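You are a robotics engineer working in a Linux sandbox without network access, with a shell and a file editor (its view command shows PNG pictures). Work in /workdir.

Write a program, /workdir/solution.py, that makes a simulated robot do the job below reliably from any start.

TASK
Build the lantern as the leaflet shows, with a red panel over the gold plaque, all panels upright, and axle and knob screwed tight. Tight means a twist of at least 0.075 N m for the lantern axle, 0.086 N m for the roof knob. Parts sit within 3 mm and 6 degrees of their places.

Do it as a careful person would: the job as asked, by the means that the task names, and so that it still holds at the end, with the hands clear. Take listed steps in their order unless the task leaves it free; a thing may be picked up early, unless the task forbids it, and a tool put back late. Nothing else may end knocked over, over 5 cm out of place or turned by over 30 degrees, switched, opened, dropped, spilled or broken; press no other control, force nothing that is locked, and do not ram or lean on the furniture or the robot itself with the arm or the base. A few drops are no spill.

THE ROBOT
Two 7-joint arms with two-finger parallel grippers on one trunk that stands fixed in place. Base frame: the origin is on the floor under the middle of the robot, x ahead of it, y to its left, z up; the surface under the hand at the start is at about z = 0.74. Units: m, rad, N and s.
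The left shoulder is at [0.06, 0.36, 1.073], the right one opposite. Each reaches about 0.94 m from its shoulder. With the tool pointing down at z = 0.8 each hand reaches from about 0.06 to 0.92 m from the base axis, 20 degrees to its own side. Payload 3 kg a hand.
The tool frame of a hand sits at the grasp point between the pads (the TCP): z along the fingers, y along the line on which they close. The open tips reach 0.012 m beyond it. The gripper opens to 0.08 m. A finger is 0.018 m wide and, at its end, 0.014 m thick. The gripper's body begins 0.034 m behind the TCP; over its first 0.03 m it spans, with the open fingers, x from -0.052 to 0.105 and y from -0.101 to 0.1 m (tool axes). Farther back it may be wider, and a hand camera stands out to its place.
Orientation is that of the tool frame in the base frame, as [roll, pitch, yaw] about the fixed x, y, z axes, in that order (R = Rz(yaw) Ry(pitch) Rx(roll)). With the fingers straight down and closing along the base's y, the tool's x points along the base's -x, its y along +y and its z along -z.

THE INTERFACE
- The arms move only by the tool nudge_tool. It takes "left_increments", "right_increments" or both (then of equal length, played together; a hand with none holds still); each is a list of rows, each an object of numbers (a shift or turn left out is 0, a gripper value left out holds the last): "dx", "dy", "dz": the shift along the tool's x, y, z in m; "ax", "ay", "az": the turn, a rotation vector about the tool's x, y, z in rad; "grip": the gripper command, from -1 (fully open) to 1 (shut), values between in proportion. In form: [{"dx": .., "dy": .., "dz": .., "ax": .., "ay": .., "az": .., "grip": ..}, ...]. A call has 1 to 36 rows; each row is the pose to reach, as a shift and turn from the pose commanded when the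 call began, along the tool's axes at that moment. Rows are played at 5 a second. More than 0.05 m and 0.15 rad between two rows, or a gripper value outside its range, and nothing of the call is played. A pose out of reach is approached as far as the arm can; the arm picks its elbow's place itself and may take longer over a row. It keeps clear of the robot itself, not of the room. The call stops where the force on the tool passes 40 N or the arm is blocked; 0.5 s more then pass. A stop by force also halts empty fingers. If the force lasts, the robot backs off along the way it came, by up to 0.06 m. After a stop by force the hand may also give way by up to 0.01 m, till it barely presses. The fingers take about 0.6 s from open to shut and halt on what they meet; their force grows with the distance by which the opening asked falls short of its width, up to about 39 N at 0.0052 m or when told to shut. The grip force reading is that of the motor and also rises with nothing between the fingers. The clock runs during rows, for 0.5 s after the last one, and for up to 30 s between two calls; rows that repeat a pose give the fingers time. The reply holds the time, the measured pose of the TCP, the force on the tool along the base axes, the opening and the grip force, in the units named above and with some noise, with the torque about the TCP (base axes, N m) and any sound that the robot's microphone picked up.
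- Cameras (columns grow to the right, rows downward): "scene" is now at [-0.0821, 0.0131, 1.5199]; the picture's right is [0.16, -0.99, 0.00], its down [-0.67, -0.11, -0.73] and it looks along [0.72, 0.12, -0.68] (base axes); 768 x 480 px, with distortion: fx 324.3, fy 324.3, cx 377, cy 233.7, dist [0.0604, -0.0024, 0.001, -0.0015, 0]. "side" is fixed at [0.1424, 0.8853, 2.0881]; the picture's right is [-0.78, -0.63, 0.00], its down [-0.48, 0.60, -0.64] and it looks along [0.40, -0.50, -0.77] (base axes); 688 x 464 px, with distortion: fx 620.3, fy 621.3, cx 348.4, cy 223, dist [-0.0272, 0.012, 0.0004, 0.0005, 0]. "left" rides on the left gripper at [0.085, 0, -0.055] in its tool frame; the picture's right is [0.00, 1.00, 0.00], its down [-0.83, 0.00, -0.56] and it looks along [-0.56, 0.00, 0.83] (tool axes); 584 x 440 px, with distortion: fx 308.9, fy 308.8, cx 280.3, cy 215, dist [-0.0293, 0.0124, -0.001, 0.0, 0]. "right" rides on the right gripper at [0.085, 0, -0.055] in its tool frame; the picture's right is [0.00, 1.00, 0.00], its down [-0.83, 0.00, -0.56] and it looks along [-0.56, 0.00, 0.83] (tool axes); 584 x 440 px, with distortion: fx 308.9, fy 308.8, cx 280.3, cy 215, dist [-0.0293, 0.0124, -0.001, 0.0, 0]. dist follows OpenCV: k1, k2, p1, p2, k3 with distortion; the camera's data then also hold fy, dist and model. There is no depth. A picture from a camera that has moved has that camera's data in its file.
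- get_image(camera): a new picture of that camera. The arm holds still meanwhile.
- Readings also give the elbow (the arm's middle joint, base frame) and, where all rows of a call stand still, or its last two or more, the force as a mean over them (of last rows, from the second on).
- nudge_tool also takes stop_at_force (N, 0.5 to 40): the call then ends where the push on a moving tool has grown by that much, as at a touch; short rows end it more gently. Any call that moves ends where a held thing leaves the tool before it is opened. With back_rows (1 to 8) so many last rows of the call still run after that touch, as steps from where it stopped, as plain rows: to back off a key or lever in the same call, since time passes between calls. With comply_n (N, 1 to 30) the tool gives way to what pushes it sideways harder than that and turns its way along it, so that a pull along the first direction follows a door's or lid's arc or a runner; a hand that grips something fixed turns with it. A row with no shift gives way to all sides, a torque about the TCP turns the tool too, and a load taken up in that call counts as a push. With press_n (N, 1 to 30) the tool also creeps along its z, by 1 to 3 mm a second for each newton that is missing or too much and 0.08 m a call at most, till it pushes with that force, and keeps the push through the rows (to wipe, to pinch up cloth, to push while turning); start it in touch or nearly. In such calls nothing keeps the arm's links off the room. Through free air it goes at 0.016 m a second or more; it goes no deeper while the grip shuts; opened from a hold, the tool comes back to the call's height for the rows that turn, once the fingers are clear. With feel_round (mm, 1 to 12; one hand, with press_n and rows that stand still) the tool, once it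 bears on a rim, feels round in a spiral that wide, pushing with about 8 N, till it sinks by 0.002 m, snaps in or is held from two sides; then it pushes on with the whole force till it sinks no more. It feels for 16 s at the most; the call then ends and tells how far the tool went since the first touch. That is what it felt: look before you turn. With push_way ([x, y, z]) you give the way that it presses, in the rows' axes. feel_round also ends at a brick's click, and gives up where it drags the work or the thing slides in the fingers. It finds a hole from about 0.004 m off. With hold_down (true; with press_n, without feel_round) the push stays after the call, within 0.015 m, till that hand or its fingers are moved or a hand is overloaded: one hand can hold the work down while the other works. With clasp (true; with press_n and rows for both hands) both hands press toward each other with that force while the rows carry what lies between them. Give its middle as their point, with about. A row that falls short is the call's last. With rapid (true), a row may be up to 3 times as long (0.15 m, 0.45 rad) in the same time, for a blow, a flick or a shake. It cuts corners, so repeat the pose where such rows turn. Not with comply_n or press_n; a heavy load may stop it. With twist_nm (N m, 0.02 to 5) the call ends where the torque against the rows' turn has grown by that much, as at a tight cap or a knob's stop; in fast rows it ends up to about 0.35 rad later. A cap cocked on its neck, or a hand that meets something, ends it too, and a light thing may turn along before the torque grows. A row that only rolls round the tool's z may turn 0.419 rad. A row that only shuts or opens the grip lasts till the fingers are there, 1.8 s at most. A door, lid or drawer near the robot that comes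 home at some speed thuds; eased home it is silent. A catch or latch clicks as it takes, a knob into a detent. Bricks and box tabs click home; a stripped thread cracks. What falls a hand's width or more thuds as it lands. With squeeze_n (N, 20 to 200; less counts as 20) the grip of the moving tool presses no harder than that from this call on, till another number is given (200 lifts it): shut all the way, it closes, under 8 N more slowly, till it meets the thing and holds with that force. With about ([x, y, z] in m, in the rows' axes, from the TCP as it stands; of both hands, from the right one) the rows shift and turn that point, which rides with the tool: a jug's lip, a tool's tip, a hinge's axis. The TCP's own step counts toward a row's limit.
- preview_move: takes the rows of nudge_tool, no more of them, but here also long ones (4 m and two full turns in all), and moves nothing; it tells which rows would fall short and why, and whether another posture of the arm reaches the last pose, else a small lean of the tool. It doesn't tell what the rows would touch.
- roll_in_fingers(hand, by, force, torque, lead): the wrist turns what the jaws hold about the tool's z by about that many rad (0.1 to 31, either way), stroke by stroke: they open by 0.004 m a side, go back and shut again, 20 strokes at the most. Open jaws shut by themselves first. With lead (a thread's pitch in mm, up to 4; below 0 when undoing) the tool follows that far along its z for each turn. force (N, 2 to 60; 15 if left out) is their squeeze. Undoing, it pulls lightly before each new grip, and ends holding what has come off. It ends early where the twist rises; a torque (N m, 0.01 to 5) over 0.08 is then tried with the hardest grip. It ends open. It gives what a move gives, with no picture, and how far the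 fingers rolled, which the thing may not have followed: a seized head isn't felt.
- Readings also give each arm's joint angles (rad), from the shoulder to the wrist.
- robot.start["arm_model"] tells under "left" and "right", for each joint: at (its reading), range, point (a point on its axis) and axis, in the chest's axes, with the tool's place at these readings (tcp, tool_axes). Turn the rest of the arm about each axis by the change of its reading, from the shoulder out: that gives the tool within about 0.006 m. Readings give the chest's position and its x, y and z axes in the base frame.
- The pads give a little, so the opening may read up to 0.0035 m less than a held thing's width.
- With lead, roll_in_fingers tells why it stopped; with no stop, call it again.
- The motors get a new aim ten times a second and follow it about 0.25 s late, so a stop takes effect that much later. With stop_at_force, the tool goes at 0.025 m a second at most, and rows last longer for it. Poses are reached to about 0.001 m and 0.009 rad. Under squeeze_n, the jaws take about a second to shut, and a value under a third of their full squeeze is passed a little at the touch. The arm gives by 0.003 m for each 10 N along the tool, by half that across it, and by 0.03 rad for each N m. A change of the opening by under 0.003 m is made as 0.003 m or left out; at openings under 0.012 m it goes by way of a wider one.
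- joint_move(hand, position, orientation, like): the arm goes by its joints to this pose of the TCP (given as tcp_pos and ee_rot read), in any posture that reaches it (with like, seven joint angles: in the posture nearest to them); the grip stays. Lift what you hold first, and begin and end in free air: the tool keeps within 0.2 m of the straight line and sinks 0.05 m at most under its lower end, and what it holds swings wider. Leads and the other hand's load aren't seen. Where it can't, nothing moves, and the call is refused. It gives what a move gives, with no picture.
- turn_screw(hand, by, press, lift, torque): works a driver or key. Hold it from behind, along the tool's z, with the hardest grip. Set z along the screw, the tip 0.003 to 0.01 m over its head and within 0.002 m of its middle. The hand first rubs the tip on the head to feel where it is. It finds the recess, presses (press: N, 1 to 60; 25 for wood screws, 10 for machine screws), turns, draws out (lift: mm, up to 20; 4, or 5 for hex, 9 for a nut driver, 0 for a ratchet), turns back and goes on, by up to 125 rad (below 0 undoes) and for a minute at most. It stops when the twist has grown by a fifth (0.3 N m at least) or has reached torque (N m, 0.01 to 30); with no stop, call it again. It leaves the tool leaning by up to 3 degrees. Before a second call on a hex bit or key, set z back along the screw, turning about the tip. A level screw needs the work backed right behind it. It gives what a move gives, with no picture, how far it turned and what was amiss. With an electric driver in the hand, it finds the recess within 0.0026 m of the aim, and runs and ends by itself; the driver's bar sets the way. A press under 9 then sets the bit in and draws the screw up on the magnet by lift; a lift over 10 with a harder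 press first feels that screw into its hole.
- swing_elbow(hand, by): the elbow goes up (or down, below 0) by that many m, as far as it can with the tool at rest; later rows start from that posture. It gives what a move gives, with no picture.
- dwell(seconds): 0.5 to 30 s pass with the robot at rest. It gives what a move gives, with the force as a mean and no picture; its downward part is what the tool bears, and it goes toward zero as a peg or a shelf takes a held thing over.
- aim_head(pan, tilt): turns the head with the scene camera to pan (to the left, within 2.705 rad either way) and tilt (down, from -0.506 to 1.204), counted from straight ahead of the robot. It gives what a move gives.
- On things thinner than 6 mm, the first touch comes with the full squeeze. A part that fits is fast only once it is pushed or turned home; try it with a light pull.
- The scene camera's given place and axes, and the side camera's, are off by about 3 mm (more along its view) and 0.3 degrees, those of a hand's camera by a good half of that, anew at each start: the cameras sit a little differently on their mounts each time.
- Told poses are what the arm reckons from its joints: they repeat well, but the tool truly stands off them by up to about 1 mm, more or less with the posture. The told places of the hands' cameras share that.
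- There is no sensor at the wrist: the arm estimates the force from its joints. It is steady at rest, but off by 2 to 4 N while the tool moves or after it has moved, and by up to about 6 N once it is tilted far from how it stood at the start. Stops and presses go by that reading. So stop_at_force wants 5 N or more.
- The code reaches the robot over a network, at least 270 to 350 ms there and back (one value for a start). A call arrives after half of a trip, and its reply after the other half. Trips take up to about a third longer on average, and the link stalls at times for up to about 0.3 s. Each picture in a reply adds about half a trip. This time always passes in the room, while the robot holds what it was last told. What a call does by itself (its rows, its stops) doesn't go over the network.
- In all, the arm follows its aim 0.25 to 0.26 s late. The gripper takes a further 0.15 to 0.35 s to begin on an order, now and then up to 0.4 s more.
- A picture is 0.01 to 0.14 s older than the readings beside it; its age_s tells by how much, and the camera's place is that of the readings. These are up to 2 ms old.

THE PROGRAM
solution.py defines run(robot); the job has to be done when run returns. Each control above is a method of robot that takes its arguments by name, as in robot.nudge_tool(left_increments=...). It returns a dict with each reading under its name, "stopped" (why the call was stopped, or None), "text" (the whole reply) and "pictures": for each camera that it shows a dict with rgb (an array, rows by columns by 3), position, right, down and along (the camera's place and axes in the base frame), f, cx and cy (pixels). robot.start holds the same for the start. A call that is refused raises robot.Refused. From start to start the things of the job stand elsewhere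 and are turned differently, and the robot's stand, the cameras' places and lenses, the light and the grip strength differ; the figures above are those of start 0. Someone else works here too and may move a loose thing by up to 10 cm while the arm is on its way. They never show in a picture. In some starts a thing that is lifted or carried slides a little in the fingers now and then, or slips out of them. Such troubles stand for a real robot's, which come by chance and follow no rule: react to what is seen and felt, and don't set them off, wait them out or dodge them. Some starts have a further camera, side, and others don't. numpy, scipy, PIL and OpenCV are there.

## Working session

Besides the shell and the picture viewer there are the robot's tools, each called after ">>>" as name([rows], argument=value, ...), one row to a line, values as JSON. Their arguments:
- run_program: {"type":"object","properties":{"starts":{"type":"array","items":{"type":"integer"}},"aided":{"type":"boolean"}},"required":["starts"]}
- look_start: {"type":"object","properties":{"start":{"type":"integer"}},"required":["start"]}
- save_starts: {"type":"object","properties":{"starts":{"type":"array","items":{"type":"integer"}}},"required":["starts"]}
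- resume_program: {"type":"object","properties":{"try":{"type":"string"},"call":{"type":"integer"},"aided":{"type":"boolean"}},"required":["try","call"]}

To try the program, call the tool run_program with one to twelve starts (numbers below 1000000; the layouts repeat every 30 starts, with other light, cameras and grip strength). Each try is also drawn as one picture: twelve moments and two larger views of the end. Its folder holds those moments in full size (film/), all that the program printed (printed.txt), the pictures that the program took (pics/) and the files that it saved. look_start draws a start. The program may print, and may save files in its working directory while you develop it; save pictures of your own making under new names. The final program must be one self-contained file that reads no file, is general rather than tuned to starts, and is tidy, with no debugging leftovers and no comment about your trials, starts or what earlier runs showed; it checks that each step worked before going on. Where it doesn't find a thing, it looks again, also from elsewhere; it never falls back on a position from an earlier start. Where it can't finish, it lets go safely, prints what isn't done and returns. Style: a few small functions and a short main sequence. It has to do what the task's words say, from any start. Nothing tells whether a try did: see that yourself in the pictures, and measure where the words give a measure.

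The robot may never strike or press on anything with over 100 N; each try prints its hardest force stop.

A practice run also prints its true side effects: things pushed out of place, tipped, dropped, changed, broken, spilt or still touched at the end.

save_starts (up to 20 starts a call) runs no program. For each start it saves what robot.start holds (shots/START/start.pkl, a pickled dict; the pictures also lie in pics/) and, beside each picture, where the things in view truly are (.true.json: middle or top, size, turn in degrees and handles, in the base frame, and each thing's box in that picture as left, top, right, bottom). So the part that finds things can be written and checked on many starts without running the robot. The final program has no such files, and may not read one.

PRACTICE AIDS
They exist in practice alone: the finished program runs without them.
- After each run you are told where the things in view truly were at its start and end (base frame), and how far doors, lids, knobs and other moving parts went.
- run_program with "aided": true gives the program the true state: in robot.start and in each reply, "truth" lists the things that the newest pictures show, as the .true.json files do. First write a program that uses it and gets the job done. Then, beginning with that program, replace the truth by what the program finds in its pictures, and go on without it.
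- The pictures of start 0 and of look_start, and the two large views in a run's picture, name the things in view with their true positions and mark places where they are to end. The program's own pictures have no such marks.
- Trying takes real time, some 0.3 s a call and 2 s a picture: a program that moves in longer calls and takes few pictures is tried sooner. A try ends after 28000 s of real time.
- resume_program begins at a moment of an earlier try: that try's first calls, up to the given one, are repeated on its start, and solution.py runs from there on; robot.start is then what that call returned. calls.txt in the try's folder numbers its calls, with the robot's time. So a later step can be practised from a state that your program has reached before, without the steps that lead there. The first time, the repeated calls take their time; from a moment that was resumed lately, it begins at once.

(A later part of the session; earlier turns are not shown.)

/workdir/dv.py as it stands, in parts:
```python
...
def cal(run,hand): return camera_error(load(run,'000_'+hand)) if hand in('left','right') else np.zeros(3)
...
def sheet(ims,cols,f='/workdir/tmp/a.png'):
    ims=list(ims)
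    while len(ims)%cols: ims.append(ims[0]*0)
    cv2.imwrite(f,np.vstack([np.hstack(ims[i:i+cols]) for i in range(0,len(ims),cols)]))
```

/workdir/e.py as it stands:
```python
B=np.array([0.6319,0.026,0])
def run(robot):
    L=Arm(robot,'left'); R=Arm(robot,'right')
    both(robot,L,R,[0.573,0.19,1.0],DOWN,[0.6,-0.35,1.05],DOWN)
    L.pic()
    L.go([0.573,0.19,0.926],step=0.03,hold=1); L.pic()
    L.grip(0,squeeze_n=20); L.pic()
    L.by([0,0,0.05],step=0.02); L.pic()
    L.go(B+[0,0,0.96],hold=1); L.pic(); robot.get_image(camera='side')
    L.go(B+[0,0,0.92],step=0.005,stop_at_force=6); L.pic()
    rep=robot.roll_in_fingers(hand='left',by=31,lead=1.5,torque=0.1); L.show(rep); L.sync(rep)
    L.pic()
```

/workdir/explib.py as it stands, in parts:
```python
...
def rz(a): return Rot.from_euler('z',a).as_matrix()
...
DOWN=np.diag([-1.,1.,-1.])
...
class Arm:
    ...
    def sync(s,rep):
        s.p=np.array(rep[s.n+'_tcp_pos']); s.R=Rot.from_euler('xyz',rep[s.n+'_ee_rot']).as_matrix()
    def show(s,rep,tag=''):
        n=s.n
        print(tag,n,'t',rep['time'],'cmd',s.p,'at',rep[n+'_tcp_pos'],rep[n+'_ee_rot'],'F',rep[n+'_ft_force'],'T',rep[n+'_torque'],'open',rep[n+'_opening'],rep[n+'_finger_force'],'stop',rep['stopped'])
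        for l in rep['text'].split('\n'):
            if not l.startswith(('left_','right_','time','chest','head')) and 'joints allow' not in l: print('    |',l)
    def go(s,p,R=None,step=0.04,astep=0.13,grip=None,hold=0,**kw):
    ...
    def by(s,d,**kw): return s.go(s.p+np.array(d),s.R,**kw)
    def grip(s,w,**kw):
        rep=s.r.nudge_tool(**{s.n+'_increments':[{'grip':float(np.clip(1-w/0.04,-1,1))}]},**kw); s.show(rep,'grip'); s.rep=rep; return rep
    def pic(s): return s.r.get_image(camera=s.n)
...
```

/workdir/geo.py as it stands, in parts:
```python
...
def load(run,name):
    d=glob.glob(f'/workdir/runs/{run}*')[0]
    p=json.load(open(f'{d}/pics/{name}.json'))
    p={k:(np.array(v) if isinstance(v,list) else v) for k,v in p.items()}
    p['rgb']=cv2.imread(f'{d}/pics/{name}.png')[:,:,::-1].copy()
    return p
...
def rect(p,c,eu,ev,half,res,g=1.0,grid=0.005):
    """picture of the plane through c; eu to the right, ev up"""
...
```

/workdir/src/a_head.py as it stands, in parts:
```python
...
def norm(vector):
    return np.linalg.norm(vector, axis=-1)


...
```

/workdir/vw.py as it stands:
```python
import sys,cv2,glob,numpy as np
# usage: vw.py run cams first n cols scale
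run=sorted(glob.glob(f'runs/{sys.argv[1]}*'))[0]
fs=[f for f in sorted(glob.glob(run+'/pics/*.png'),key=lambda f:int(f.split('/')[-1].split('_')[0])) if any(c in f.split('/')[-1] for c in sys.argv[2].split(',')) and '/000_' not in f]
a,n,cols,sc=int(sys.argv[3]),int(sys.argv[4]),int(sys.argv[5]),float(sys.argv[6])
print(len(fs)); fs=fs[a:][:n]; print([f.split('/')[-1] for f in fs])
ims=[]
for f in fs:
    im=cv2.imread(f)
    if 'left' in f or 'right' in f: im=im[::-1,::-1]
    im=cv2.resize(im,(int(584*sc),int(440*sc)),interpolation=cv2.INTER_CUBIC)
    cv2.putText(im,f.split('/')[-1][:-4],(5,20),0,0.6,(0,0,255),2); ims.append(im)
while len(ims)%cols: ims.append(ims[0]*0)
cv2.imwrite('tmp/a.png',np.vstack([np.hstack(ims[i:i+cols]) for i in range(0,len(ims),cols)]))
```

>>> run_program(starts=[4])

```text
start 4: the program crashed; ended at 0 s after 0 calls; force stops 0; side effects: none; picture: runs/009_start4/film.png
truly, at the start (base frame, m): lantern base middle [0.632, 0.022, 0.759], turned 0.0 degrees; ring lamp middle [0.775, -0.132, 0.75], turned -168.0 degrees; carp drum middle [0.731, -0.318, 0.775], turned 178.0 degrees; grooved post middle [0.562, 0.405, 0.817], turned 0.0 degrees; grooved post middle [0.562, 0.33, 0.817], turned 0.0 degrees; grooved post middle [0.562, 0.255, 0.817], turned 0.0 degrees; grooved post middle [0.628, 0.405, 0.817], turned 0.0 degrees; grooved post middle [0.628, 0.33, 0.817], turned 0.0 degrees; grooved post middle [0.628, 0.255, 0.817], turned 0.0 degrees; red silk panel middle [0.499, -0.233, 0.809], turned -87.0 degrees; yellow silk panel middle [0.504, -0.343, 0.809], turned -87.0 degrees; red silk panel middle [0.55, -0.23, 0.809], turned -87.0 degrees; yellow silk panel middle [0.556, -0.34, 0.809],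 turned -87.0 degrees; red silk panel middle [0.602, -0.228, 0.809], turned -87.0 degrees; yellow silk panel middle [0.603, -0.338, 0.809], turned -87.0 degrees; lantern roof middle [0.809, 0.328, 0.767], turned 24.0 degrees
truly, at the end (base frame, m): lantern base middle [0.632, 0.022, 0.759], turned 0.0 degrees; ring lamp middle [0.775, -0.132, 0.75], turned -168.0 degrees; carp drum middle [0.731, -0.318, 0.775], turned 178.0 degrees; grooved post middle [0.562, 0.405, 0.817], turned 0.0 degrees; grooved post middle [0.562, 0.33, 0.817], turned 0.0 degrees; grooved post middle [0.562, 0.255, 0.817], turned 0.0 degrees; grooved post middle [0.628, 0.405, 0.817], turned 0.0 degrees; grooved post middle [0.628, 0.33, 0.817], turned 0.0 degrees; grooved post middle [0.628, 0.255, 0.817], turned 0.0 degrees; red silk panel middle [0.499, -0.233, 0.809], turned -87.0 degrees; yellow silk panel middle [0.504, -0.343, 0.809], turned -87.0 degrees; red silk panel middle [0.55, -0.23, 0.809], turned -87.0 degrees; yellow silk panel middle [0.556, -0.34, 0.809], turned -87.0 degrees; red silk panel middle [0.602, -0.228, 0.809], turned -87.0 degrees; yellow silk panel middle [0.603, -0.338, 0.809], turned -87.0 degrees; lantern roof middle [0.809, 0.328, 0.767], turned 24.0 degrees
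Traceback (most recent call last):
  File "solution.py", line 49, in run
    both(robot,L,R,[0.573,0.19,1.0],DOWN,[0.6,-0.35,1.05],DOWN)
    ^^^^
NameError: name 'both' is not defined
```

```bash
cd /workdir && cat >> explib.py <<'EOF'
def both(robot,L,R,pl,Rl,pr,Rr,**kw):
    rows={}
    ds=[(a,np.r_[a.R.T@(np.array(p)-a.p),Rot.from_matrix(a.R.T@Q).as_rotvec()]) for a,p,Q in ((L,pl,Rl),(R,pr,Rr))]
    n=int(max(max(np.linalg.norm(d[:3])/0.048,np.linalg.norm(d[3:])/0.145) for a,d in ds))+1
    for a,d in ds: rows[a.n+'_increments']=[dict(zip(('dx','dy','dz','ax','ay','az'),map(float,d*(i+1)/n))) for i in range(n)]
    rep=robot.nudge_tool(**rows,**kw); L.p,L.R,R.p,R.R=np.array(pl),Rl,np.array(pr),Rr
    L.show(rep); R.show(rep)
EOF
cat explib.py e.py > solution.py
```

```text
(no output)
```

>>> run_program(starts=[4], aided=true)

```text
start 4: the program ran to its end; ended at 86 s after 15 calls; force stops 0; side effects: none; picture: runs/010_start4/film.png
truly, at the start (base frame, m): lantern base middle [0.632, 0.022, 0.759], turned 0.0 degrees; ring lamp middle [0.775, -0.132, 0.75], turned -168.0 degrees; carp drum middle [0.731, -0.318, 0.775], turned 178.0 degrees; grooved post middle [0.562, 0.405, 0.817], turned 0.0 degrees; grooved post middle [0.562, 0.33, 0.817], turned 0.0 degrees; grooved post middle [0.562, 0.255, 0.817], turned 0.0 degrees; grooved post middle [0.628, 0.405, 0.817], turned 0.0 degrees; grooved post middle [0.628, 0.33, 0.817], turned 0.0 degrees; grooved post middle [0.628, 0.255, 0.817], turned 0.0 degrees; red silk panel middle [0.499, -0.233, 0.809], turned -87.0 degrees; yellow silk panel middle [0.504, -0.343, 0.809], turned -87.0 degrees; red silk panel middle [0.55, -0.23, 0.809], turned -87.0 degrees; yellow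 silk panel middle [0.556, -0.34, 0.809], turned -87.0 degrees; red silk panel middle [0.602, -0.228, 0.809], turned -87.0 degrees; yellow silk panel middle [0.603, -0.338, 0.809], turned -87.0 degrees; lantern roof middle [0.809, 0.328, 0.767], turned 24.0 degrees
truly, at the end (base frame, m): lantern base middle [0.632, 0.022, 0.759], turned -2.0 degrees; ring lamp middle [0.775, -0.132, 0.75], turned -168.0 degrees; carp drum middle [0.731, -0.318, 0.775], turned 178.0 degrees; grooved post middle [0.562, 0.405, 0.817], turned 0.0 degrees; grooved post middle [0.562, 0.33, 0.817], turned 0.0 degrees; grooved post middle [0.562, 0.255, 0.817], turned 0.0 degrees; grooved post middle [0.628, 0.405, 0.817], turned 0.0 degrees; grooved post middle [0.628, 0.33, 0.817], turned 0.0 degrees; grooved post middle [0.628, 0.255, 0.817], turned 0.0 degrees; red silk panel middle [0.499, -0.233, 0.809], turned -87.0 degrees; yellow silk panel middle [0.504, -0.343, 0.809], turned -87.0 degrees; red silk panel middle [0.55, -0.23, 0.809], turned -87.0 degrees; yellow silk panel middle [0.556, -0.34, 0.809], turned -87.0 degrees; red silk panel middle [0.602, -0.228, 0.809], turned -87.0 degrees; yellow silk panel middle [0.603, -0.338, 0.809], turned -87.0 degrees; lantern roof middle [0.809, 0.328, 0.767], turned 24.0 degrees
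 left t 1.7 cmd [0.573 0.19  1.   ] at [0.5729, 0.1896, 0.9997] [3.14, -0.003, -3.141] F [-0.4, 1.7, 0.0] T [-0.26, -0.08, 0.18] open 0.0801 0.3 stop None
 right t 1.7 cmd [ 0.6  -0.35  1.05] at [0.5991, -0.3503, 1.0498] [3.138, -0.002, -3.141] F [-0.3, 0.5, 0.9] T [-0.26, -0.08, -0.05] open 0.0801 0.1 stop None
 left t 3.9 cmd [0.573 0.19  0.926] at [0.5731, 0.1898, 0.9258] [-3.142, 0.0, 3.142] F [0.1, 1.3, -0.4] T [-0.16, -0.07, 0.05] open 0.0801 0.1 stop None
grip left t 9.0 cmd [0.573 0.19  0.926] at [0.573, 0.1898, 0.9261] [-3.142, 0.0, 3.142] F [0.1, 1.3, -0.3] T [-0.16, -0.08, 0.06] open 0.0077 19.0 stop None
 left t 10.9 cmd [0.573 0.19  0.976] at [0.5725, 0.1898, 0.9758] [-3.142, 0.0, 3.142] F [-0.3, 1.7, -1.3] T [-0.13, 0.1, 0.07] open 0.0077 18.9 stop None
 left t 13.5 cmd [0.6319 0.026  0.96  ] at [0.6317, 0.0261, 0.959] [-3.142, 0.0, 3.142] F [-0.1, -0.4, -1.6] T [-0.1, 0.18, 0.01] open 0.0077 19.2 stop None
 left t 16.8 cmd [0.6319 0.026  0.92  ] at [0.6323, 0.0259, 0.9311] [-3.142, 0.002, 3.142] F [0.2, 1.4, 0.4] T [-0.29, 0.19, 0.05] open 0.0077 19.2 stop stopped in row 7 (left hand): the force on the tool changed by as much as was asked; the commanded pose now lies on the row's line, as far along as the tool got
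    | stopped in row 7 (left hand): the force on the tool changed by as much as was asked; the commanded pose now lies on the row's line, as far along as the tool got
 left t 85.2 cmd [0.6323 0.0259 0.9311] at [0.6318, 0.0261, 0.9289] [-3.141, 0.003, -1.253] F [0.7, -0.7, 0.7] T [0.09, 0.07, 0.11] open 0.0147 0.1 stop None
    | fingers rolled: 20.071
    | strokes: 7
```

```bash
cd /workdir && cat runs/010_start4/calls.txt; python3 vw.py 010 left,side 0 9 3 1.0
```

```text
1 1.7 s nudge_tool
2 2.0 s get_image
3 3.9 s nudge_tool
4 4.2 s get_image
5 9.0 s nudge_tool
6 9.3 s get_image
7 10.9 s nudge_tool
8 11.3 s get_image
9 13.5 s nudge_tool
10 13.8 s get_image
11 14.3 s get_image
12 16.8 s nudge_tool
13 17.2 s get_image
14 85.2 s roll_in_fingers
15 85.6 s get_image
8
['002_left.png', '004_left.png', '007_left.png', '009_left.png', '011_left.png', '012_side.png', '015_left.png', '018_left.png']
```

View /workdir/tmp/a.png

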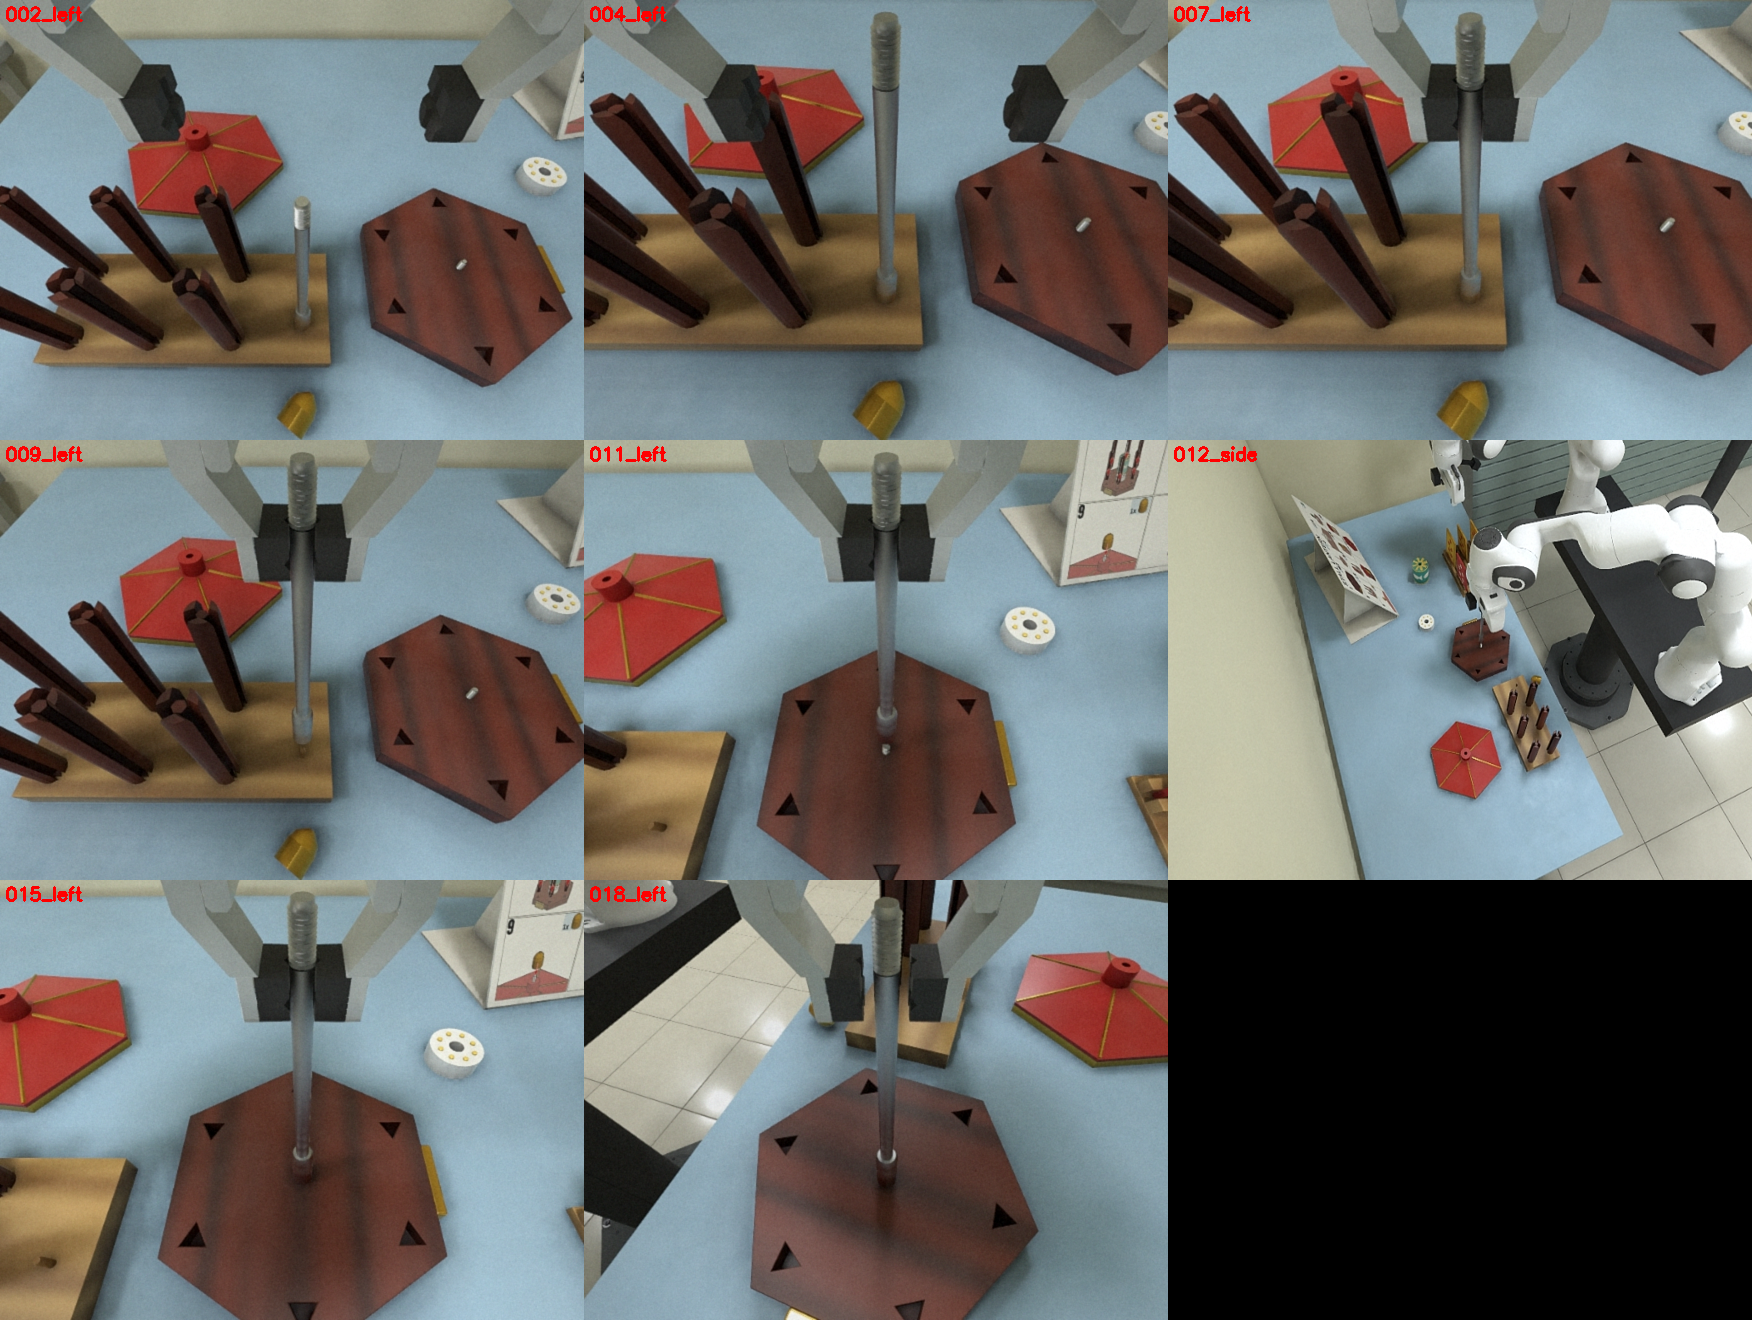

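```bash
cd /workdir && cat > e.py <<'EOF'
B=np.array([0.6319,0.026,0])
def run(robot):
    L=Arm(robot,'left'); R=Arm(robot,'right')
    print(robot.start['text']); print([k for k in robot.start])
    rep=robot.roll_in_fingers(hand='left',by=6,lead=1.5,torque=0.12); print(rep['text']); L.sync(rep)
    L.pic()
    # slow twist test
    L.grip(0,squeeze_n=200)
    for i in range(8):
        L.go(L.p,L.R@rz(0.03),hold=2)
    for i in range(3):
        L.go(L.p,L.R@rz(-0.02),hold=2)
    L.grip(0.03)
    L.pic()
EOF
cat explib.py e.py > solution.py
```

```text
(no output)
```

>>> resume_program(try="010_start4", call=14, aided=true)

```text
start 4: the program ran to its end; ended at 136 s after 16 calls; force stops 0; side effects: none; picture: runs/011_start4/film.png
truly, at the start (base frame, m): lantern base middle [0.632, 0.022, 0.759], turned 0.0 degrees; ring lamp middle [0.775, -0.132, 0.75], turned -168.0 degrees; carp drum middle [0.731, -0.318, 0.775], turned 178.0 degrees; grooved post middle [0.562, 0.405, 0.817], turned 0.0 degrees; grooved post middle [0.562, 0.33, 0.817], turned 0.0 degrees; grooved post middle [0.562, 0.255, 0.817], turned 0.0 degrees; grooved post middle [0.628, 0.405, 0.817], turned 0.0 degrees; grooved post middle [0.628, 0.33, 0.817], turned 0.0 degrees; grooved post middle [0.628, 0.255, 0.817], turned 0.0 degrees; red silk panel middle [0.499, -0.233, 0.809], turned -87.0 degrees; yellow silk panel middle [0.504, -0.343, 0.809], turned -87.0 degrees; red silk panel middle [0.55, -0.23, 0.809], turned -87.0 degrees; yellow silk panel middle [0.556, -0.34, 0.809], turned -87.0 degrees; red silk panel middle [0.602, -0.228, 0.809], turned -87.0 degrees; yellow silk panel middle [0.603, -0.338, 0.809], turned -87.0 degrees; lantern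 roof middle [0.809, 0.328, 0.767], turned 24.0 degrees
truly, at the end (base frame, m): lantern base middle [0.632, 0.022, 0.759], turned -2.0 degrees; ring lamp middle [0.775, -0.132, 0.75], turned -168.0 degrees; carp drum middle [0.731, -0.318, 0.775], turned 178.0 degrees; grooved post middle [0.562, 0.405, 0.817], turned 0.0 degrees; grooved post middle [0.562, 0.33, 0.817], turned 0.0 degrees; grooved post middle [0.562, 0.255, 0.817], turned 0.0 degrees; grooved post middle [0.628, 0.405, 0.817], turned 0.0 degrees; grooved post middle [0.628, 0.33, 0.817], turned 0.0 degrees; grooved post middle [0.628, 0.255, 0.817], turned 0.0 degrees; red silk panel middle [0.499, -0.233, 0.809], turned -87.0 degrees; yellow silk panel middle [0.504, -0.343, 0.809], turned -87.0 degrees; red silk panel middle [0.55, -0.23, 0.809], turned -87.0 degrees; yellow silk panel middle [0.556, -0.34, 0.809], turned -87.0 degrees; red silk panel middle [0.602, -0.228, 0.809], turned -87.0 degrees; yellow silk panel middle [0.603, -0.338, 0.809], turned -87.0 degrees; lantern roof middle [0.809, 0.328, 0.767], turned 24.0 degrees
142]
right_ft_force: [-0.4, 0.5, 0.1]
right_mean force: [-0.4, 0.49, 0.18]
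right_torque: [-0.31, -0.04, 0.08]
right_opening: 0.0801
right_finger_force: 0.0
right_joint angles: [0.155, -0.002, -0.138, 2.128, 0.0, 1.016, 0.019]
right_elbow: [0.142, -0.3589, 1.3887]
chest position: [-0.0, 0.0001, 1.0731]
chest axes: [[1.0, 0.0, 0.0], [0.0, 1.0, 0.0], [0.0, 0.0, 1.0]]
head pan, tilt: [0.051, 0.813]
fingers rolled: 6.004
strokes: 3
grip left t 118.0 cmd [0.6319 0.0261 0.9289] at [0.6319, 0.026, 0.9289] [-3.14, 0.002, -0.972] F [1.3, -0.4, 1.0] T [-0.11, 0.17, 0.15] open 0.0073 39.0 stop None
 left t 119.5 cmd [0.6319 0.0261 0.9289] at [0.6319, 0.026, 0.9289] [-3.14, 0.002, -0.997] F [1.0, 1.3, 0.6] T [-0.22, 0.16, 0.18] open 0.0073 39.0 stop None
 left t 121.0 cmd [0.6319 0.0261 0.9289] at [0.6319, 0.026, 0.9289] [-3.14, 0.002, -1.032] F [0.3, 0.8, 0.6] T [-0.2, 0.07, 0.17] open 0.0073 38.8 stop None
 left t 122.4 cmd [0.6319 0.0261 0.9289] at [0.6319, 0.026, 0.9289] [-3.14, 0.002, -1.057] F [0.7, 0.3, 0.0] T [-0.17, 0.14, 0.16] open 0.0073 39.6 stop None
 left t 123.9 cmd [0.6319 0.0261 0.9289] at [0.632, 0.0259, 0.9289] [3.142, 0.002, -1.086] F [-0.8, 0.4, 1.0] T [-0.16, 0.04, 0.17] open 0.0073 39.6 stop None
 left t 125.3 cmd [0.6319 0.0261 0.9289] at [0.632, 0.0259, 0.9289] [3.141, 0.002, -1.124] F [0.4, 1.7, 0.0] T [-0.26, 0.14, 0.08] open 0.0073 38.3 stop None
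 left t 126.7 cmd [0.6319 0.0261 0.9289] at [0.6319, 0.0259, 0.9289] [3.141, 0.002, -1.148] F [1.2, 0.9, 2.1] T [-0.12, 0.21, 0.14] open 0.0073 39.3 stop None
 left t 128.2 cmd [0.6319 0.0261 0.9289] at [0.632, 0.0259, 0.9289] [-3.141, 0.002, -1.177] F [1.1, -0.4, 0.2] T [-0.03, 0.16, 0.19] open 0.0073 38.6 stop None
 left t 129.6 cmd [0.6319 0.0261 0.9289] at [0.6319, 0.0259, 0.9289] [3.141, 0.002, -1.21] F [-0.5, 1.5, 0.5] T [-0.2, -0.01, 0.21] open 0.0073 39.0 stop None
 left t 131.1 cmd [0.6319 0.0261 0.9289] at [0.6319, 0.0259, 0.9289] [3.141, 0.002, -1.195] F [1.0, 0.5, -0.6] T [-0.18, 0.1, 0.06] open 0.0073 39.0 stop None
 left t 132.5 cmd [0.6319 0.0261 0.9289] at [0.632, 0.0259, 0.9289] [-3.142, 0.002, -1.174] F [1.7, 0.5, 0.4] T [-0.2, 0.23, 0.04] open 0.0073 38.6 stop None
 left t 133.9 cmd [0.6319 0.0261 0.9289] at [0.6319, 0.0259, 0.9289] [-3.141, 0.002, -1.157] F [0.9, 0.0, 3.4] T [-0.14, 0.12, 0.06] open 0.0073 39.1 stop None
grip left t 135.4 cmd [0.6319 0.0261 0.9289] at [0.632, 0.026, 0.929] [-3.142, 0.002, -1.148] F [0.5, -0.7, 2.5] T [-0.05, 0.05, 0.16] open 0.0304 0.0 stop None
```

```bash
cd /workdir && cat runs/011_start4/printed.txt | head -70; cat runs/011_start4/calls.txt; ls runs/011_start4 runs/011_start4/pics
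```

```text
time: 85.2
left_tcp_pos: [0.6317, 0.0262, 0.9287]
left_ee_rot: [-3.141, 0.004, -1.253]
left_ft_force: [0.7, -0.7, 0.7]
left_mean force: [0.77, -0.73, 0.77]
left_torque: [0.09, 0.07, 0.11]
left_opening: 0.0147
left_finger_force: 0.1
left_joint angles: [-0.187, 0.693, 0.853, 1.719, -0.606, 1.016, -3.508]
left_elbow: [0.3109, 0.3439, 1.2812]
right_tcp_pos: [0.5996, -0.3502, 1.0499]
right_ee_rot: [-3.142, 0.0, 3.142]
right_ft_force: [-1.5, 0.2, 0.3]
right_mean force: [-1.47, 0.2, 0.36]
right_torque: [-0.22, -0.13, 0.05]
right_opening: 0.0801
right_finger_force: 0.2
right_joint angles: [0.155, -0.002, -0.138, 2.128, 0.0, 1.016, 0.019]
right_elbow: [0.142, -0.3589, 1.3887]
chest position: [-0.0, 0.0001, 1.0731]
chest axes: [[1.0, 0.0, 0.0], [0.0, 1.0, 0.0], [0.0, 0.0, 1.0]]
head pan, tilt: [0.051, 0.813]
fingers rolled: 20.071
strokes: 7
['stopped', 'text', 'time', 'left_tcp_pos', 'left_ee_rot', 'left_ft_force', 'left_mean force', 'left_torque', 'left_opening', 'left_finger_force', 'left_joint angles', 'left_elbow', 'right_tcp_pos', 'right_ee_rot', 'right_ft_force', 'right_mean force', 'right_torque', 'right_opening', 'right_finger_force', 'right_joint angles', 'right_elbow', 'chest position', 'chest axes', 'head pan, tilt', 'fingers rolled', 'strokes', 'truth', 'pictures', 'arm_model']
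time: 116.1
left_tcp_pos: [0.6319, 0.0261, 0.9289]
left_ee_rot: [-3.14, 0.002, -0.972]
left_ft_force: [1.3, -0.4, 1.0]
left_mean force: [1.31, -0.54, 1.08]
left_torque: [-0.08, 0.18, 0.16]
left_opening: 0.0147
left_finger_force: 0.1
left_joint angles: [-0.145, 0.663, 0.796, 1.723, -0.555, 0.997, -3.255]
left_elbow: [0.3061, 0.336, 1.2859]
right_tcp_pos: [0.5996, -0.3502, 1.0499]
right_ee_rot: [-3.142, 0.0, 3.142]
right_ft_force: [-0.4, 0.5, 0.1]
right_mean force: [-0.4, 0.49, 0.18]
right_torque: [-0.31, -0.04, 0.08]
right_opening: 0.0801
right_finger_force: 0.0
right_joint angles: [0.155, -0.002, -0.138, 2.128, 0.0, 1.016, 0.019]
right_elbow: [0.142, -0.3589, 1.3887]
chest position: [-0.0, 0.0001, 1.0731]
chest axes: [[1.0, 0.0, 0.0], [0.0, 1.0, 0.0], [0.0, 0.0, 1.0]]
head pan, tilt: [0.051, 0.813]
fingers rolled: 6.004
strokes: 3
grip left t 118.0 cmd [0.6319 0.0261 0.9289] at [0.6319, 0.026, 0.9289] [-3.14, 0.002, -0.972] F [1.3, -0.4, 1.0] T [-0.11, 0.17, 0.15] open 0.0073 39.0 stop None
 left t 119.5 cmd [0.6319 0.0261 0.9289] at [0.6319, 0.026, 0.9289] [-3.14, 0.002, -0.997] F [1.0, 1.3, 0.6] T [-0.22, 0.16, 0.18] open 0.0073 39.0 stop None
 left t 121.0 cmd [0.6319 0.0261 0.9289] at [0.6319, 0.026, 0.9289] [-3.14, 0.002, -1.032] F [0.3, 0.8, 0.6] T [-0.2, 0.07, 0.17] open 0.0073 38.8 stop None
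 left t 122.4 cmd [0.6319 0.0261 0.9289] at [0.6319, 0.026, 0.9289] [-3.14, 0.002, -1.057] F [0.7, 0.3, 0.0] T [-0.17, 0.14, 0.16] open 0.0073 39.6 stop None
 left t 123.9 cmd [0.6319 0.0261 0.9289] at [0.632, 0.0259, 0.9289] [3.142, 0.002, -1.086] F [-0.8, 0.4, 1.0] T [-0.16, 0.04, 0.17] open 0.0073 39.6 stop None
 left t 125.3 cmd [0.6319 0.0261 0.9289] at [0.632, 0.0259, 0.9289] [3.141, 0.002, -1.124] F [0.4, 1.7, 0.0] T [-0.26, 0.14, 0.08] open 0.0073 38.3 stop None
 left t 126.7 cmd [0.6319 0.0261 0.9289] at [0.6319, 0.0259, 0.9289] [3.141, 0.002, -1.148] F [1.2, 0.9, 2.1] T [-0.12, 0.21, 0.14] open 0.0073 39.3 stop None
 left t 128.2 cmd [0.6319 0.0261 0.9289] at [0.632, 0.0259, 0.9289] [-3.141, 0.002, -1.177] F [1.1, -0.4, 0.2] T [-0.03, 0.16, 0.19] open 0.0073 38.6 stop None
 left t 129.6 cmd [0.6319 0.0261 0.9289] at [0.6319, 0.0259, 0.9289] [3.141, 0.002, -1.21] F [-0.5, 1.5, 0.5] T [-0.2, -0.01, 0.21] open 0.0073 39.0 stop None
 left t 131.1 cmd [0.6319 0.0261 0.9289] at [0.6319, 0.0259, 0.9289] [3.141, 0.002, -1.195] F [1.0, 0.5, -0.6] T [-0.18, 0.1, 0.06] open 0.0073 39.0 stop None
 left t 132.5 cmd [0.6319 0.0261 0.9289] at [0.632, 0.0259, 0.9289] [-3.142, 0.002, -1.174] F [1.7, 0.5, 0.4] T [-0.2, 0.23, 0.04] open 0.0073 38.6 stop None
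 left t 133.9 cmd [0.6319 0.0261 0.9289] at [0.6319, 0.0259, 0.9289] [-3.141, 0.002, -1.157] F [0.9, 0.0, 3.4] T [-0.14, 0.12, 0.06] open 0.0073 39.1 stop None
grip left t 135.4 cmd [0.6319 0.0261 0.9289] at [0.632, 0.026, 0.929] [-3.142, 0.002, -1.148] F [0.5, -0.7, 2.5] T [-0.05, 0.05, 0.16] open 0.0304 0.0 stop None
1 1.7 s nudge_tool
2 2.0 s get_image
3 3.9 s nudge_tool
4 4.2 s get_image
5 9.0 s nudge_tool
6 9.3 s get_image
7 10.9 s nudge_tool
8 11.3 s get_image
9 13.5 s nudge_tool
10 13.8 s get_image
11 14.3 s get_image
12 16.8 s nudge_tool
13 17.2 s get_image
14 85.2 s roll_in_fingers
15 116.1 s roll_in_fingers
16 116.4 s get_image
17 118.0 s nudge_tool
18 119.5 s nudge_tool
19 121.0 s nudge_tool
20 122.4 s nudge_tool
21 123.9 s nudge_tool
22 125.3 s nudge_tool
23 126.7 s nudge_tool
24 128.2 s nudge_tool
25 129.6 s nudge_tool
26 131.1 s nudge_tool
27 132.5 s nudge_tool
28 133.9 s nudge_tool
29 135.4 s nudge_tool
30 135.8 s get_image
runs/011_start4:
calls.txt
film
film.png
pics
printed.txt
solution.py

runs/011_start4/pics:
021_left.json
021_left.png
037_left.json
037_left.png
```

```bash
cd /workdir && python3 -c "
exec(open('dv.py').read())
from geo import *
ims=[]
for r,n in [('010','004_left'),('010','007_left'),('010','015_left'),('010','018_left'),('011','021_left'),('011','037_left')]:
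    p=load(r,n); p['position']=p['position']+np.array([p['right'],p['down'],p['along']]).T@cal('010','left')
    c=np.array([0.573,0.19,0.935]) if n[:3] in('004','007') else np.array([0.6319,0.026,0.935])
    a=rect(p,c,-p['right'],[0,0,1],(0.012,0.02),0.00008,0.7)
    c[2]=0.78
    b=rect(p,c,-p['right'],[0,0,1],(0.012,0.03),0.00008,0.7)
    ims.append(np.vstack([a,b]))
sheet(ims,6)
"
```

```text
(no output)
```

View /workdir/tmp/a.png

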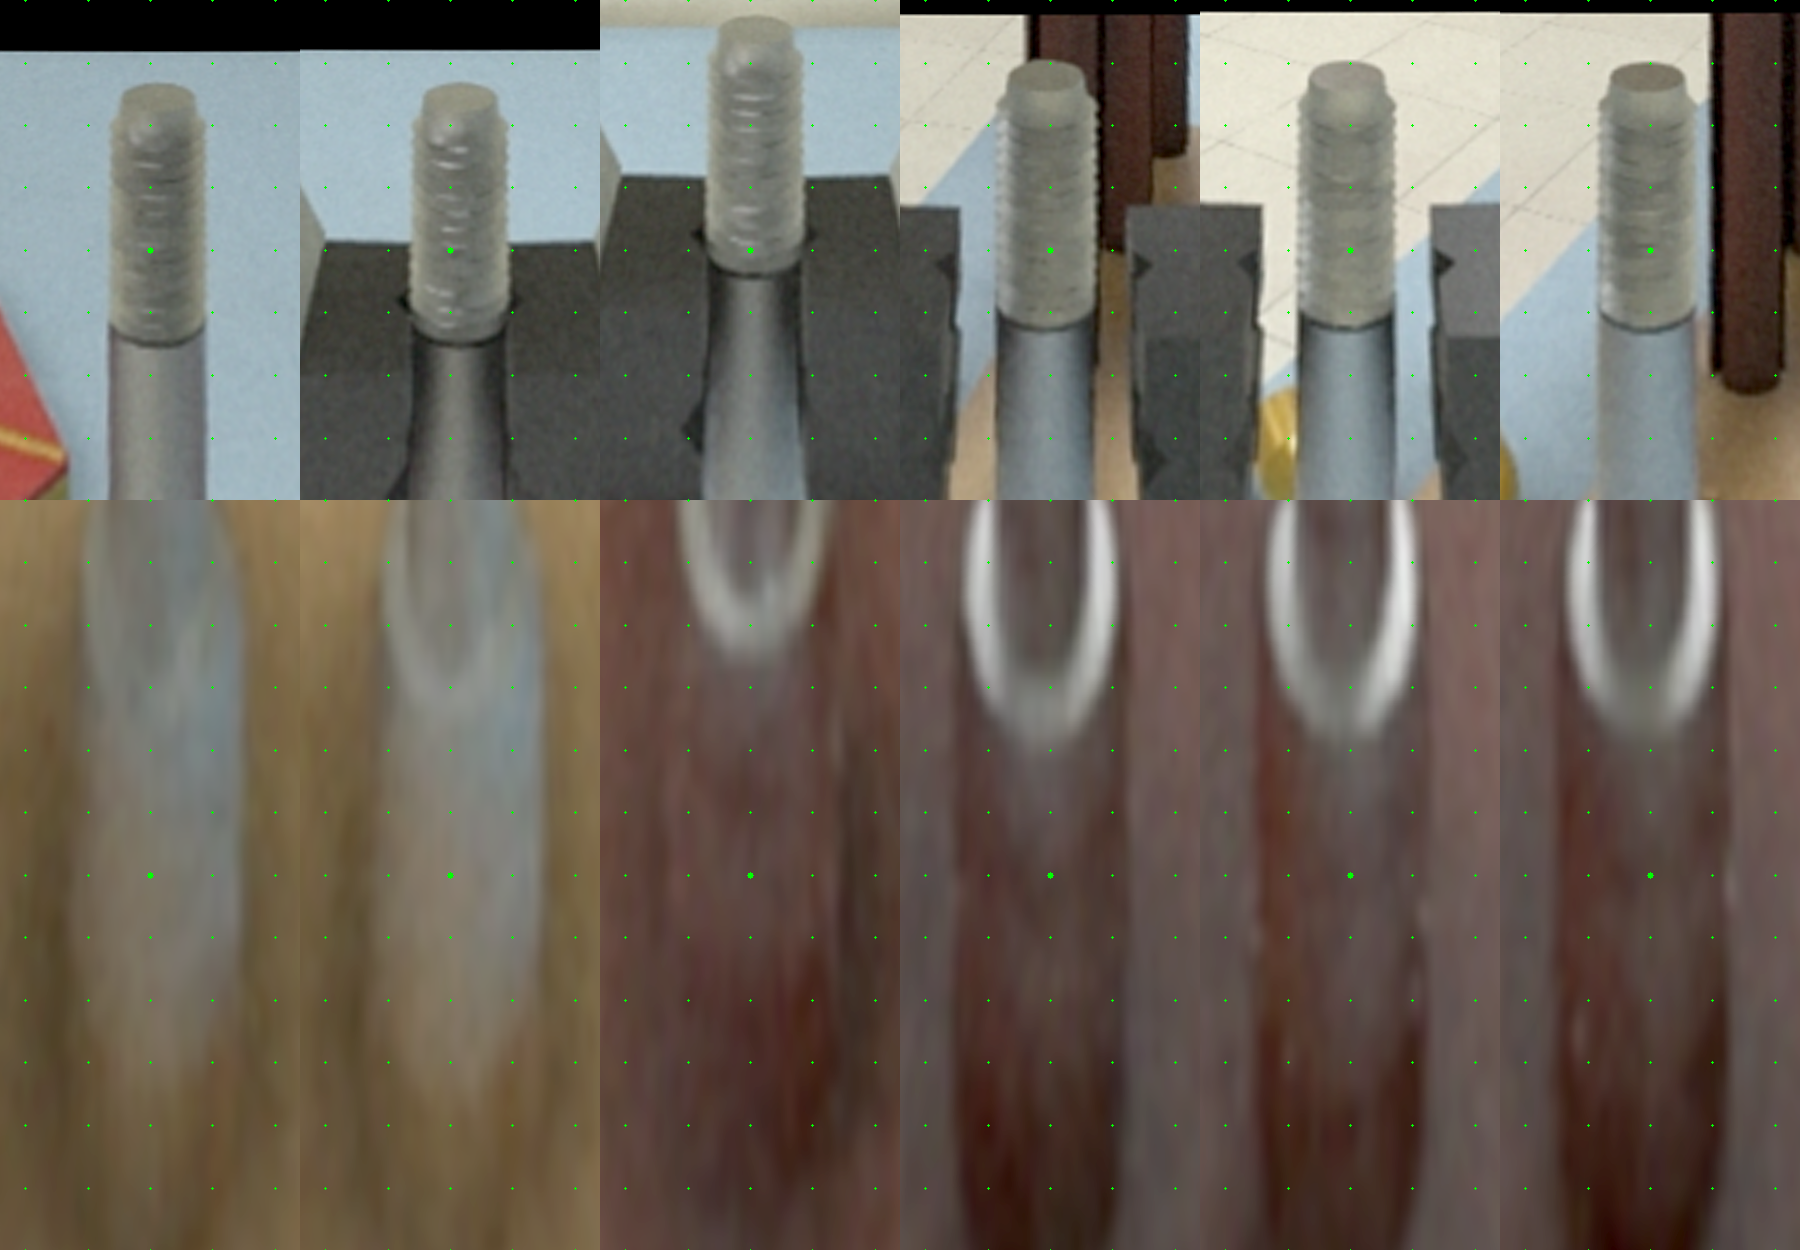

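```bash
cd /workdir && cat > e.py <<'EOF'
B=np.array([0.6319,0.026,0])
def run(robot):
    L=Arm(robot,'left'); R=Arm(robot,'right')
    show=L.show
    def sweep(tag,a,n):
        L.show=lambda *a:None
        o=[]
        for i in range(n):
            rep=L.go(L.p,L.R@rz(a),hold=1); o.append(rep['left_torque'][2])
        print(tag,a,o,np.mean(o).round(3)); L.show=show
    L.go(L.p,DOWN)
    sweep('free',0.05,8); sweep('free',-0.05,8)
    L.grip(0,squeeze_n=200); L.pic()
    sweep('held',0.05,10); L.pic(); sweep('held',-0.05,10); L.pic()
    sweep('held',0.05,14); L.pic()
    L.by([0,0,0.004],hold=2); L.by([0,0,0.004],hold=2); L.pic(); L.by([0,0,-0.008],hold=2)
    L.grip(0.03)
    rep=robot.roll_in_fingers(hand='left',by=3,lead=1.5,torque=0.12,force=60); L.show(rep); L.sync(rep)
    L.pic()
EOF
cat explib.py e.py > solution.py
```

```text
(no output)
```

>>> resume_program(try="010_start4", call=14, aided=true)

```text
start 4: the program ran to its end; ended at 182 s after 63 calls; force stops 0; side effects: none; picture: runs/012_start4/film.png
truly, at the start (base frame, m): lantern base middle [0.632, 0.022, 0.759], turned 0.0 degrees; ring lamp middle [0.775, -0.132, 0.75], turned -168.0 degrees; carp drum middle [0.731, -0.318, 0.775], turned 178.0 degrees; grooved post middle [0.562, 0.405, 0.817], turned 0.0 degrees; grooved post middle [0.562, 0.33, 0.817], turned 0.0 degrees; grooved post middle [0.562, 0.255, 0.817], turned 0.0 degrees; grooved post middle [0.628, 0.405, 0.817], turned 0.0 degrees; grooved post middle [0.628, 0.33, 0.817], turned 0.0 degrees; grooved post middle [0.628, 0.255, 0.817], turned 0.0 degrees; red silk panel middle [0.499, -0.233, 0.809], turned -87.0 degrees; yellow silk panel middle [0.504, -0.343, 0.809], turned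 -87.0 degrees; red silk panel middle [0.55, -0.23, 0.809], turned -87.0 degrees; yellow silk panel middle [0.556, -0.34, 0.809], turned -87.0 degrees; red silk panel middle [0.602, -0.228, 0.809], turned -87.0 degrees; yellow silk panel middle [0.603, -0.338, 0.809], turned -87.0 degrees; lantern roof middle [0.809, 0.328, 0.767], turned 24.0 degrees
truly, at the end (base frame, m): lantern base middle [0.631, 0.023, 0.759], turned -12.0 degrees; ring lamp middle [0.775, -0.132, 0.75], turned -168.0 degrees; carp drum middle [0.731, -0.318, 0.775], turned 178.0 degrees; grooved post middle [0.562, 0.405, 0.817], turned 0.0 degrees; grooved post middle [0.562, 0.33, 0.817], turned 0.0 degrees; grooved post middle [0.562, 0.255, 0.817], turned 0.0 degrees; grooved post middle [0.628, 0.405, 0.817], turned 0.0 degrees; grooved post middle [0.628, 0.33, 0.817], turned 0.0 degrees; grooved post middle [0.628, 0.255, 0.817], turned 0.0 degrees; red silk panel middle [0.499, -0.233, 0.809], turned -87.0 degrees; yellow silk panel middle [0.504, -0.343, 0.809], turned -87.0 degrees; red silk panel middle [0.55, -0.23, 0.809], turned -87.0 degrees; yellow silk panel middle [0.556, -0.34, 0.809], turned -87.0 degrees; red silk panel middle [0.602, -0.228, 0.809], turned -87.0 degrees; yellow silk panel middle [0.603, -0.338, 0.809], turned -87.0 degrees; lantern roof middle [0.809, 0.328, 0.767], turned 24.0 degrees
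 left t 87.3 cmd [0.6317 0.0262 0.9287] at [0.6315, 0.026, 0.9287] [-3.138, 0.002, -1.684] F [1.2, 0.4, 1.1] T [-0.12, 0.02, 0.03] open 0.0147 0.1 stop None
    | left hand out of reach, approached as far as the arm can: row 4 (row 4: joint 7 at its end (1 is at the shoulder); short by 0.0 m and 0.07 rad)
free 0.05 [0.02, 0.03, 0.03, 0.03, 0.04, 0.01, 0.02, 0.04] 0.028
free -0.05 [0.08, 0.09, 0.06, -0.02, 0.05, -0.02, 0.01, -0.02] 0.029
grip left t 108.7 cmd [0.6315 0.026  0.9287] at [0.6314, 0.0258, 0.9281] [-3.14, 0.003, -1.288] F [0.5, -0.6, -0.3] T [-0.07, 0.01, 0.01] open 0.0077 39.3 stop None
held 0.05 [0.06, 0.04, 0.11, 0.15, 0.18, 0.15, 0.2, 0.18, 0.13, 0.12] 0.132
held -0.05 [-0.03, -0.01, 0.02, 0.01, 0.09, 0.09, 0.06, 0.08, 0.04, 0.04] 0.039
held 0.05 [0.03, 0.08, 0.06, 0.07, 0.04, 0.1, 0.03, 0.11, 0.12, 0.02, 0.01, -0.02, -0.03, -0.03] 0.042
 left t 154.2 cmd [0.6316 0.0263 0.9319] at [0.6317, 0.0264, 0.9303] [3.141, 0.001, -1.681] F [2.5, -0.4, -6.8] T [-0.08, 0.16, -0.04] open 0.0073 38.9 stop None
 left t 155.6 cmd [0.6316 0.0263 0.9359] at [0.6322, 0.0262, 0.9366] [3.141, 0.001, -1.681] F [0.6, 1.6, -7.3] T [-0.25, 0.06, -0.11] open 0.0073 38.1 stop None
 left t 157.6 cmd [0.6316 0.0263 0.9279] at [0.6323, 0.0263, 0.9285] [3.141, 0.001, -1.681] F [0.7, 1.1, -5.5] T [-0.14, 0.1, -0.07] open 0.0073 38.7 stop None
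grip left t 159.1 cmd [0.6316 0.0263 0.9279] at [0.6323, 0.0263, 0.9287] [3.141, 0.001, -1.681] F [0.0, 3.2, 0.5] T [-0.33, 0.04, -0.07] open 0.0304 0.1 stop None
 left t 181.7 cmd [0.6316 0.0263 0.9279] at [0.6318, 0.0264, 0.9272] [-3.141, -0.007, 1.129] F [1.8, 1.0, 0.7] T [-0.28, 0.26, 0.07] open 0.0143 0.1 stop the twist at the wrist rose to the torque asked for
    | fingers rolled: 0.297
    | strokes: 2
    | stopped: the twist at the wrist rose to the torque asked for
```

```bash
cd /workdir && cat > e.py <<'EOF'
B=np.array([0.6319,0.026,0])
def run(robot):
    L=Arm(robot,'left'); R=Arm(robot,'right')
    show=L.show
    def sweep(tag,a,n,pic=0):
        L.show=lambda *a:None
        o=[]
        for i in range(n):
            rep=L.go(L.p,L.R@rz(a),hold=1); o.append(rep['left_torque'][2])
            if pic and i%pic==pic-1: L.pic()
        print(tag,a,o,np.mean(o).round(3),rep['left_ft_force'],rep['left_joint angles'][6]); L.show=show
    L.go(L.p,L.R@rz(-2.5)); L.go(L.p,L.R@rz(-2.0))
    sweep('free',0.1,10); sweep('free',-0.1,10)
    L.grip(0,squeeze_n=200); L.pic()
    sweep('held',0.1,20,4); sweep('held',-0.1,12,2)
    sweep('held',0.1,20,4)
    L.grip(0.03)
EOF
cat explib.py e.py > solution.py
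```

```text
(no output)
```

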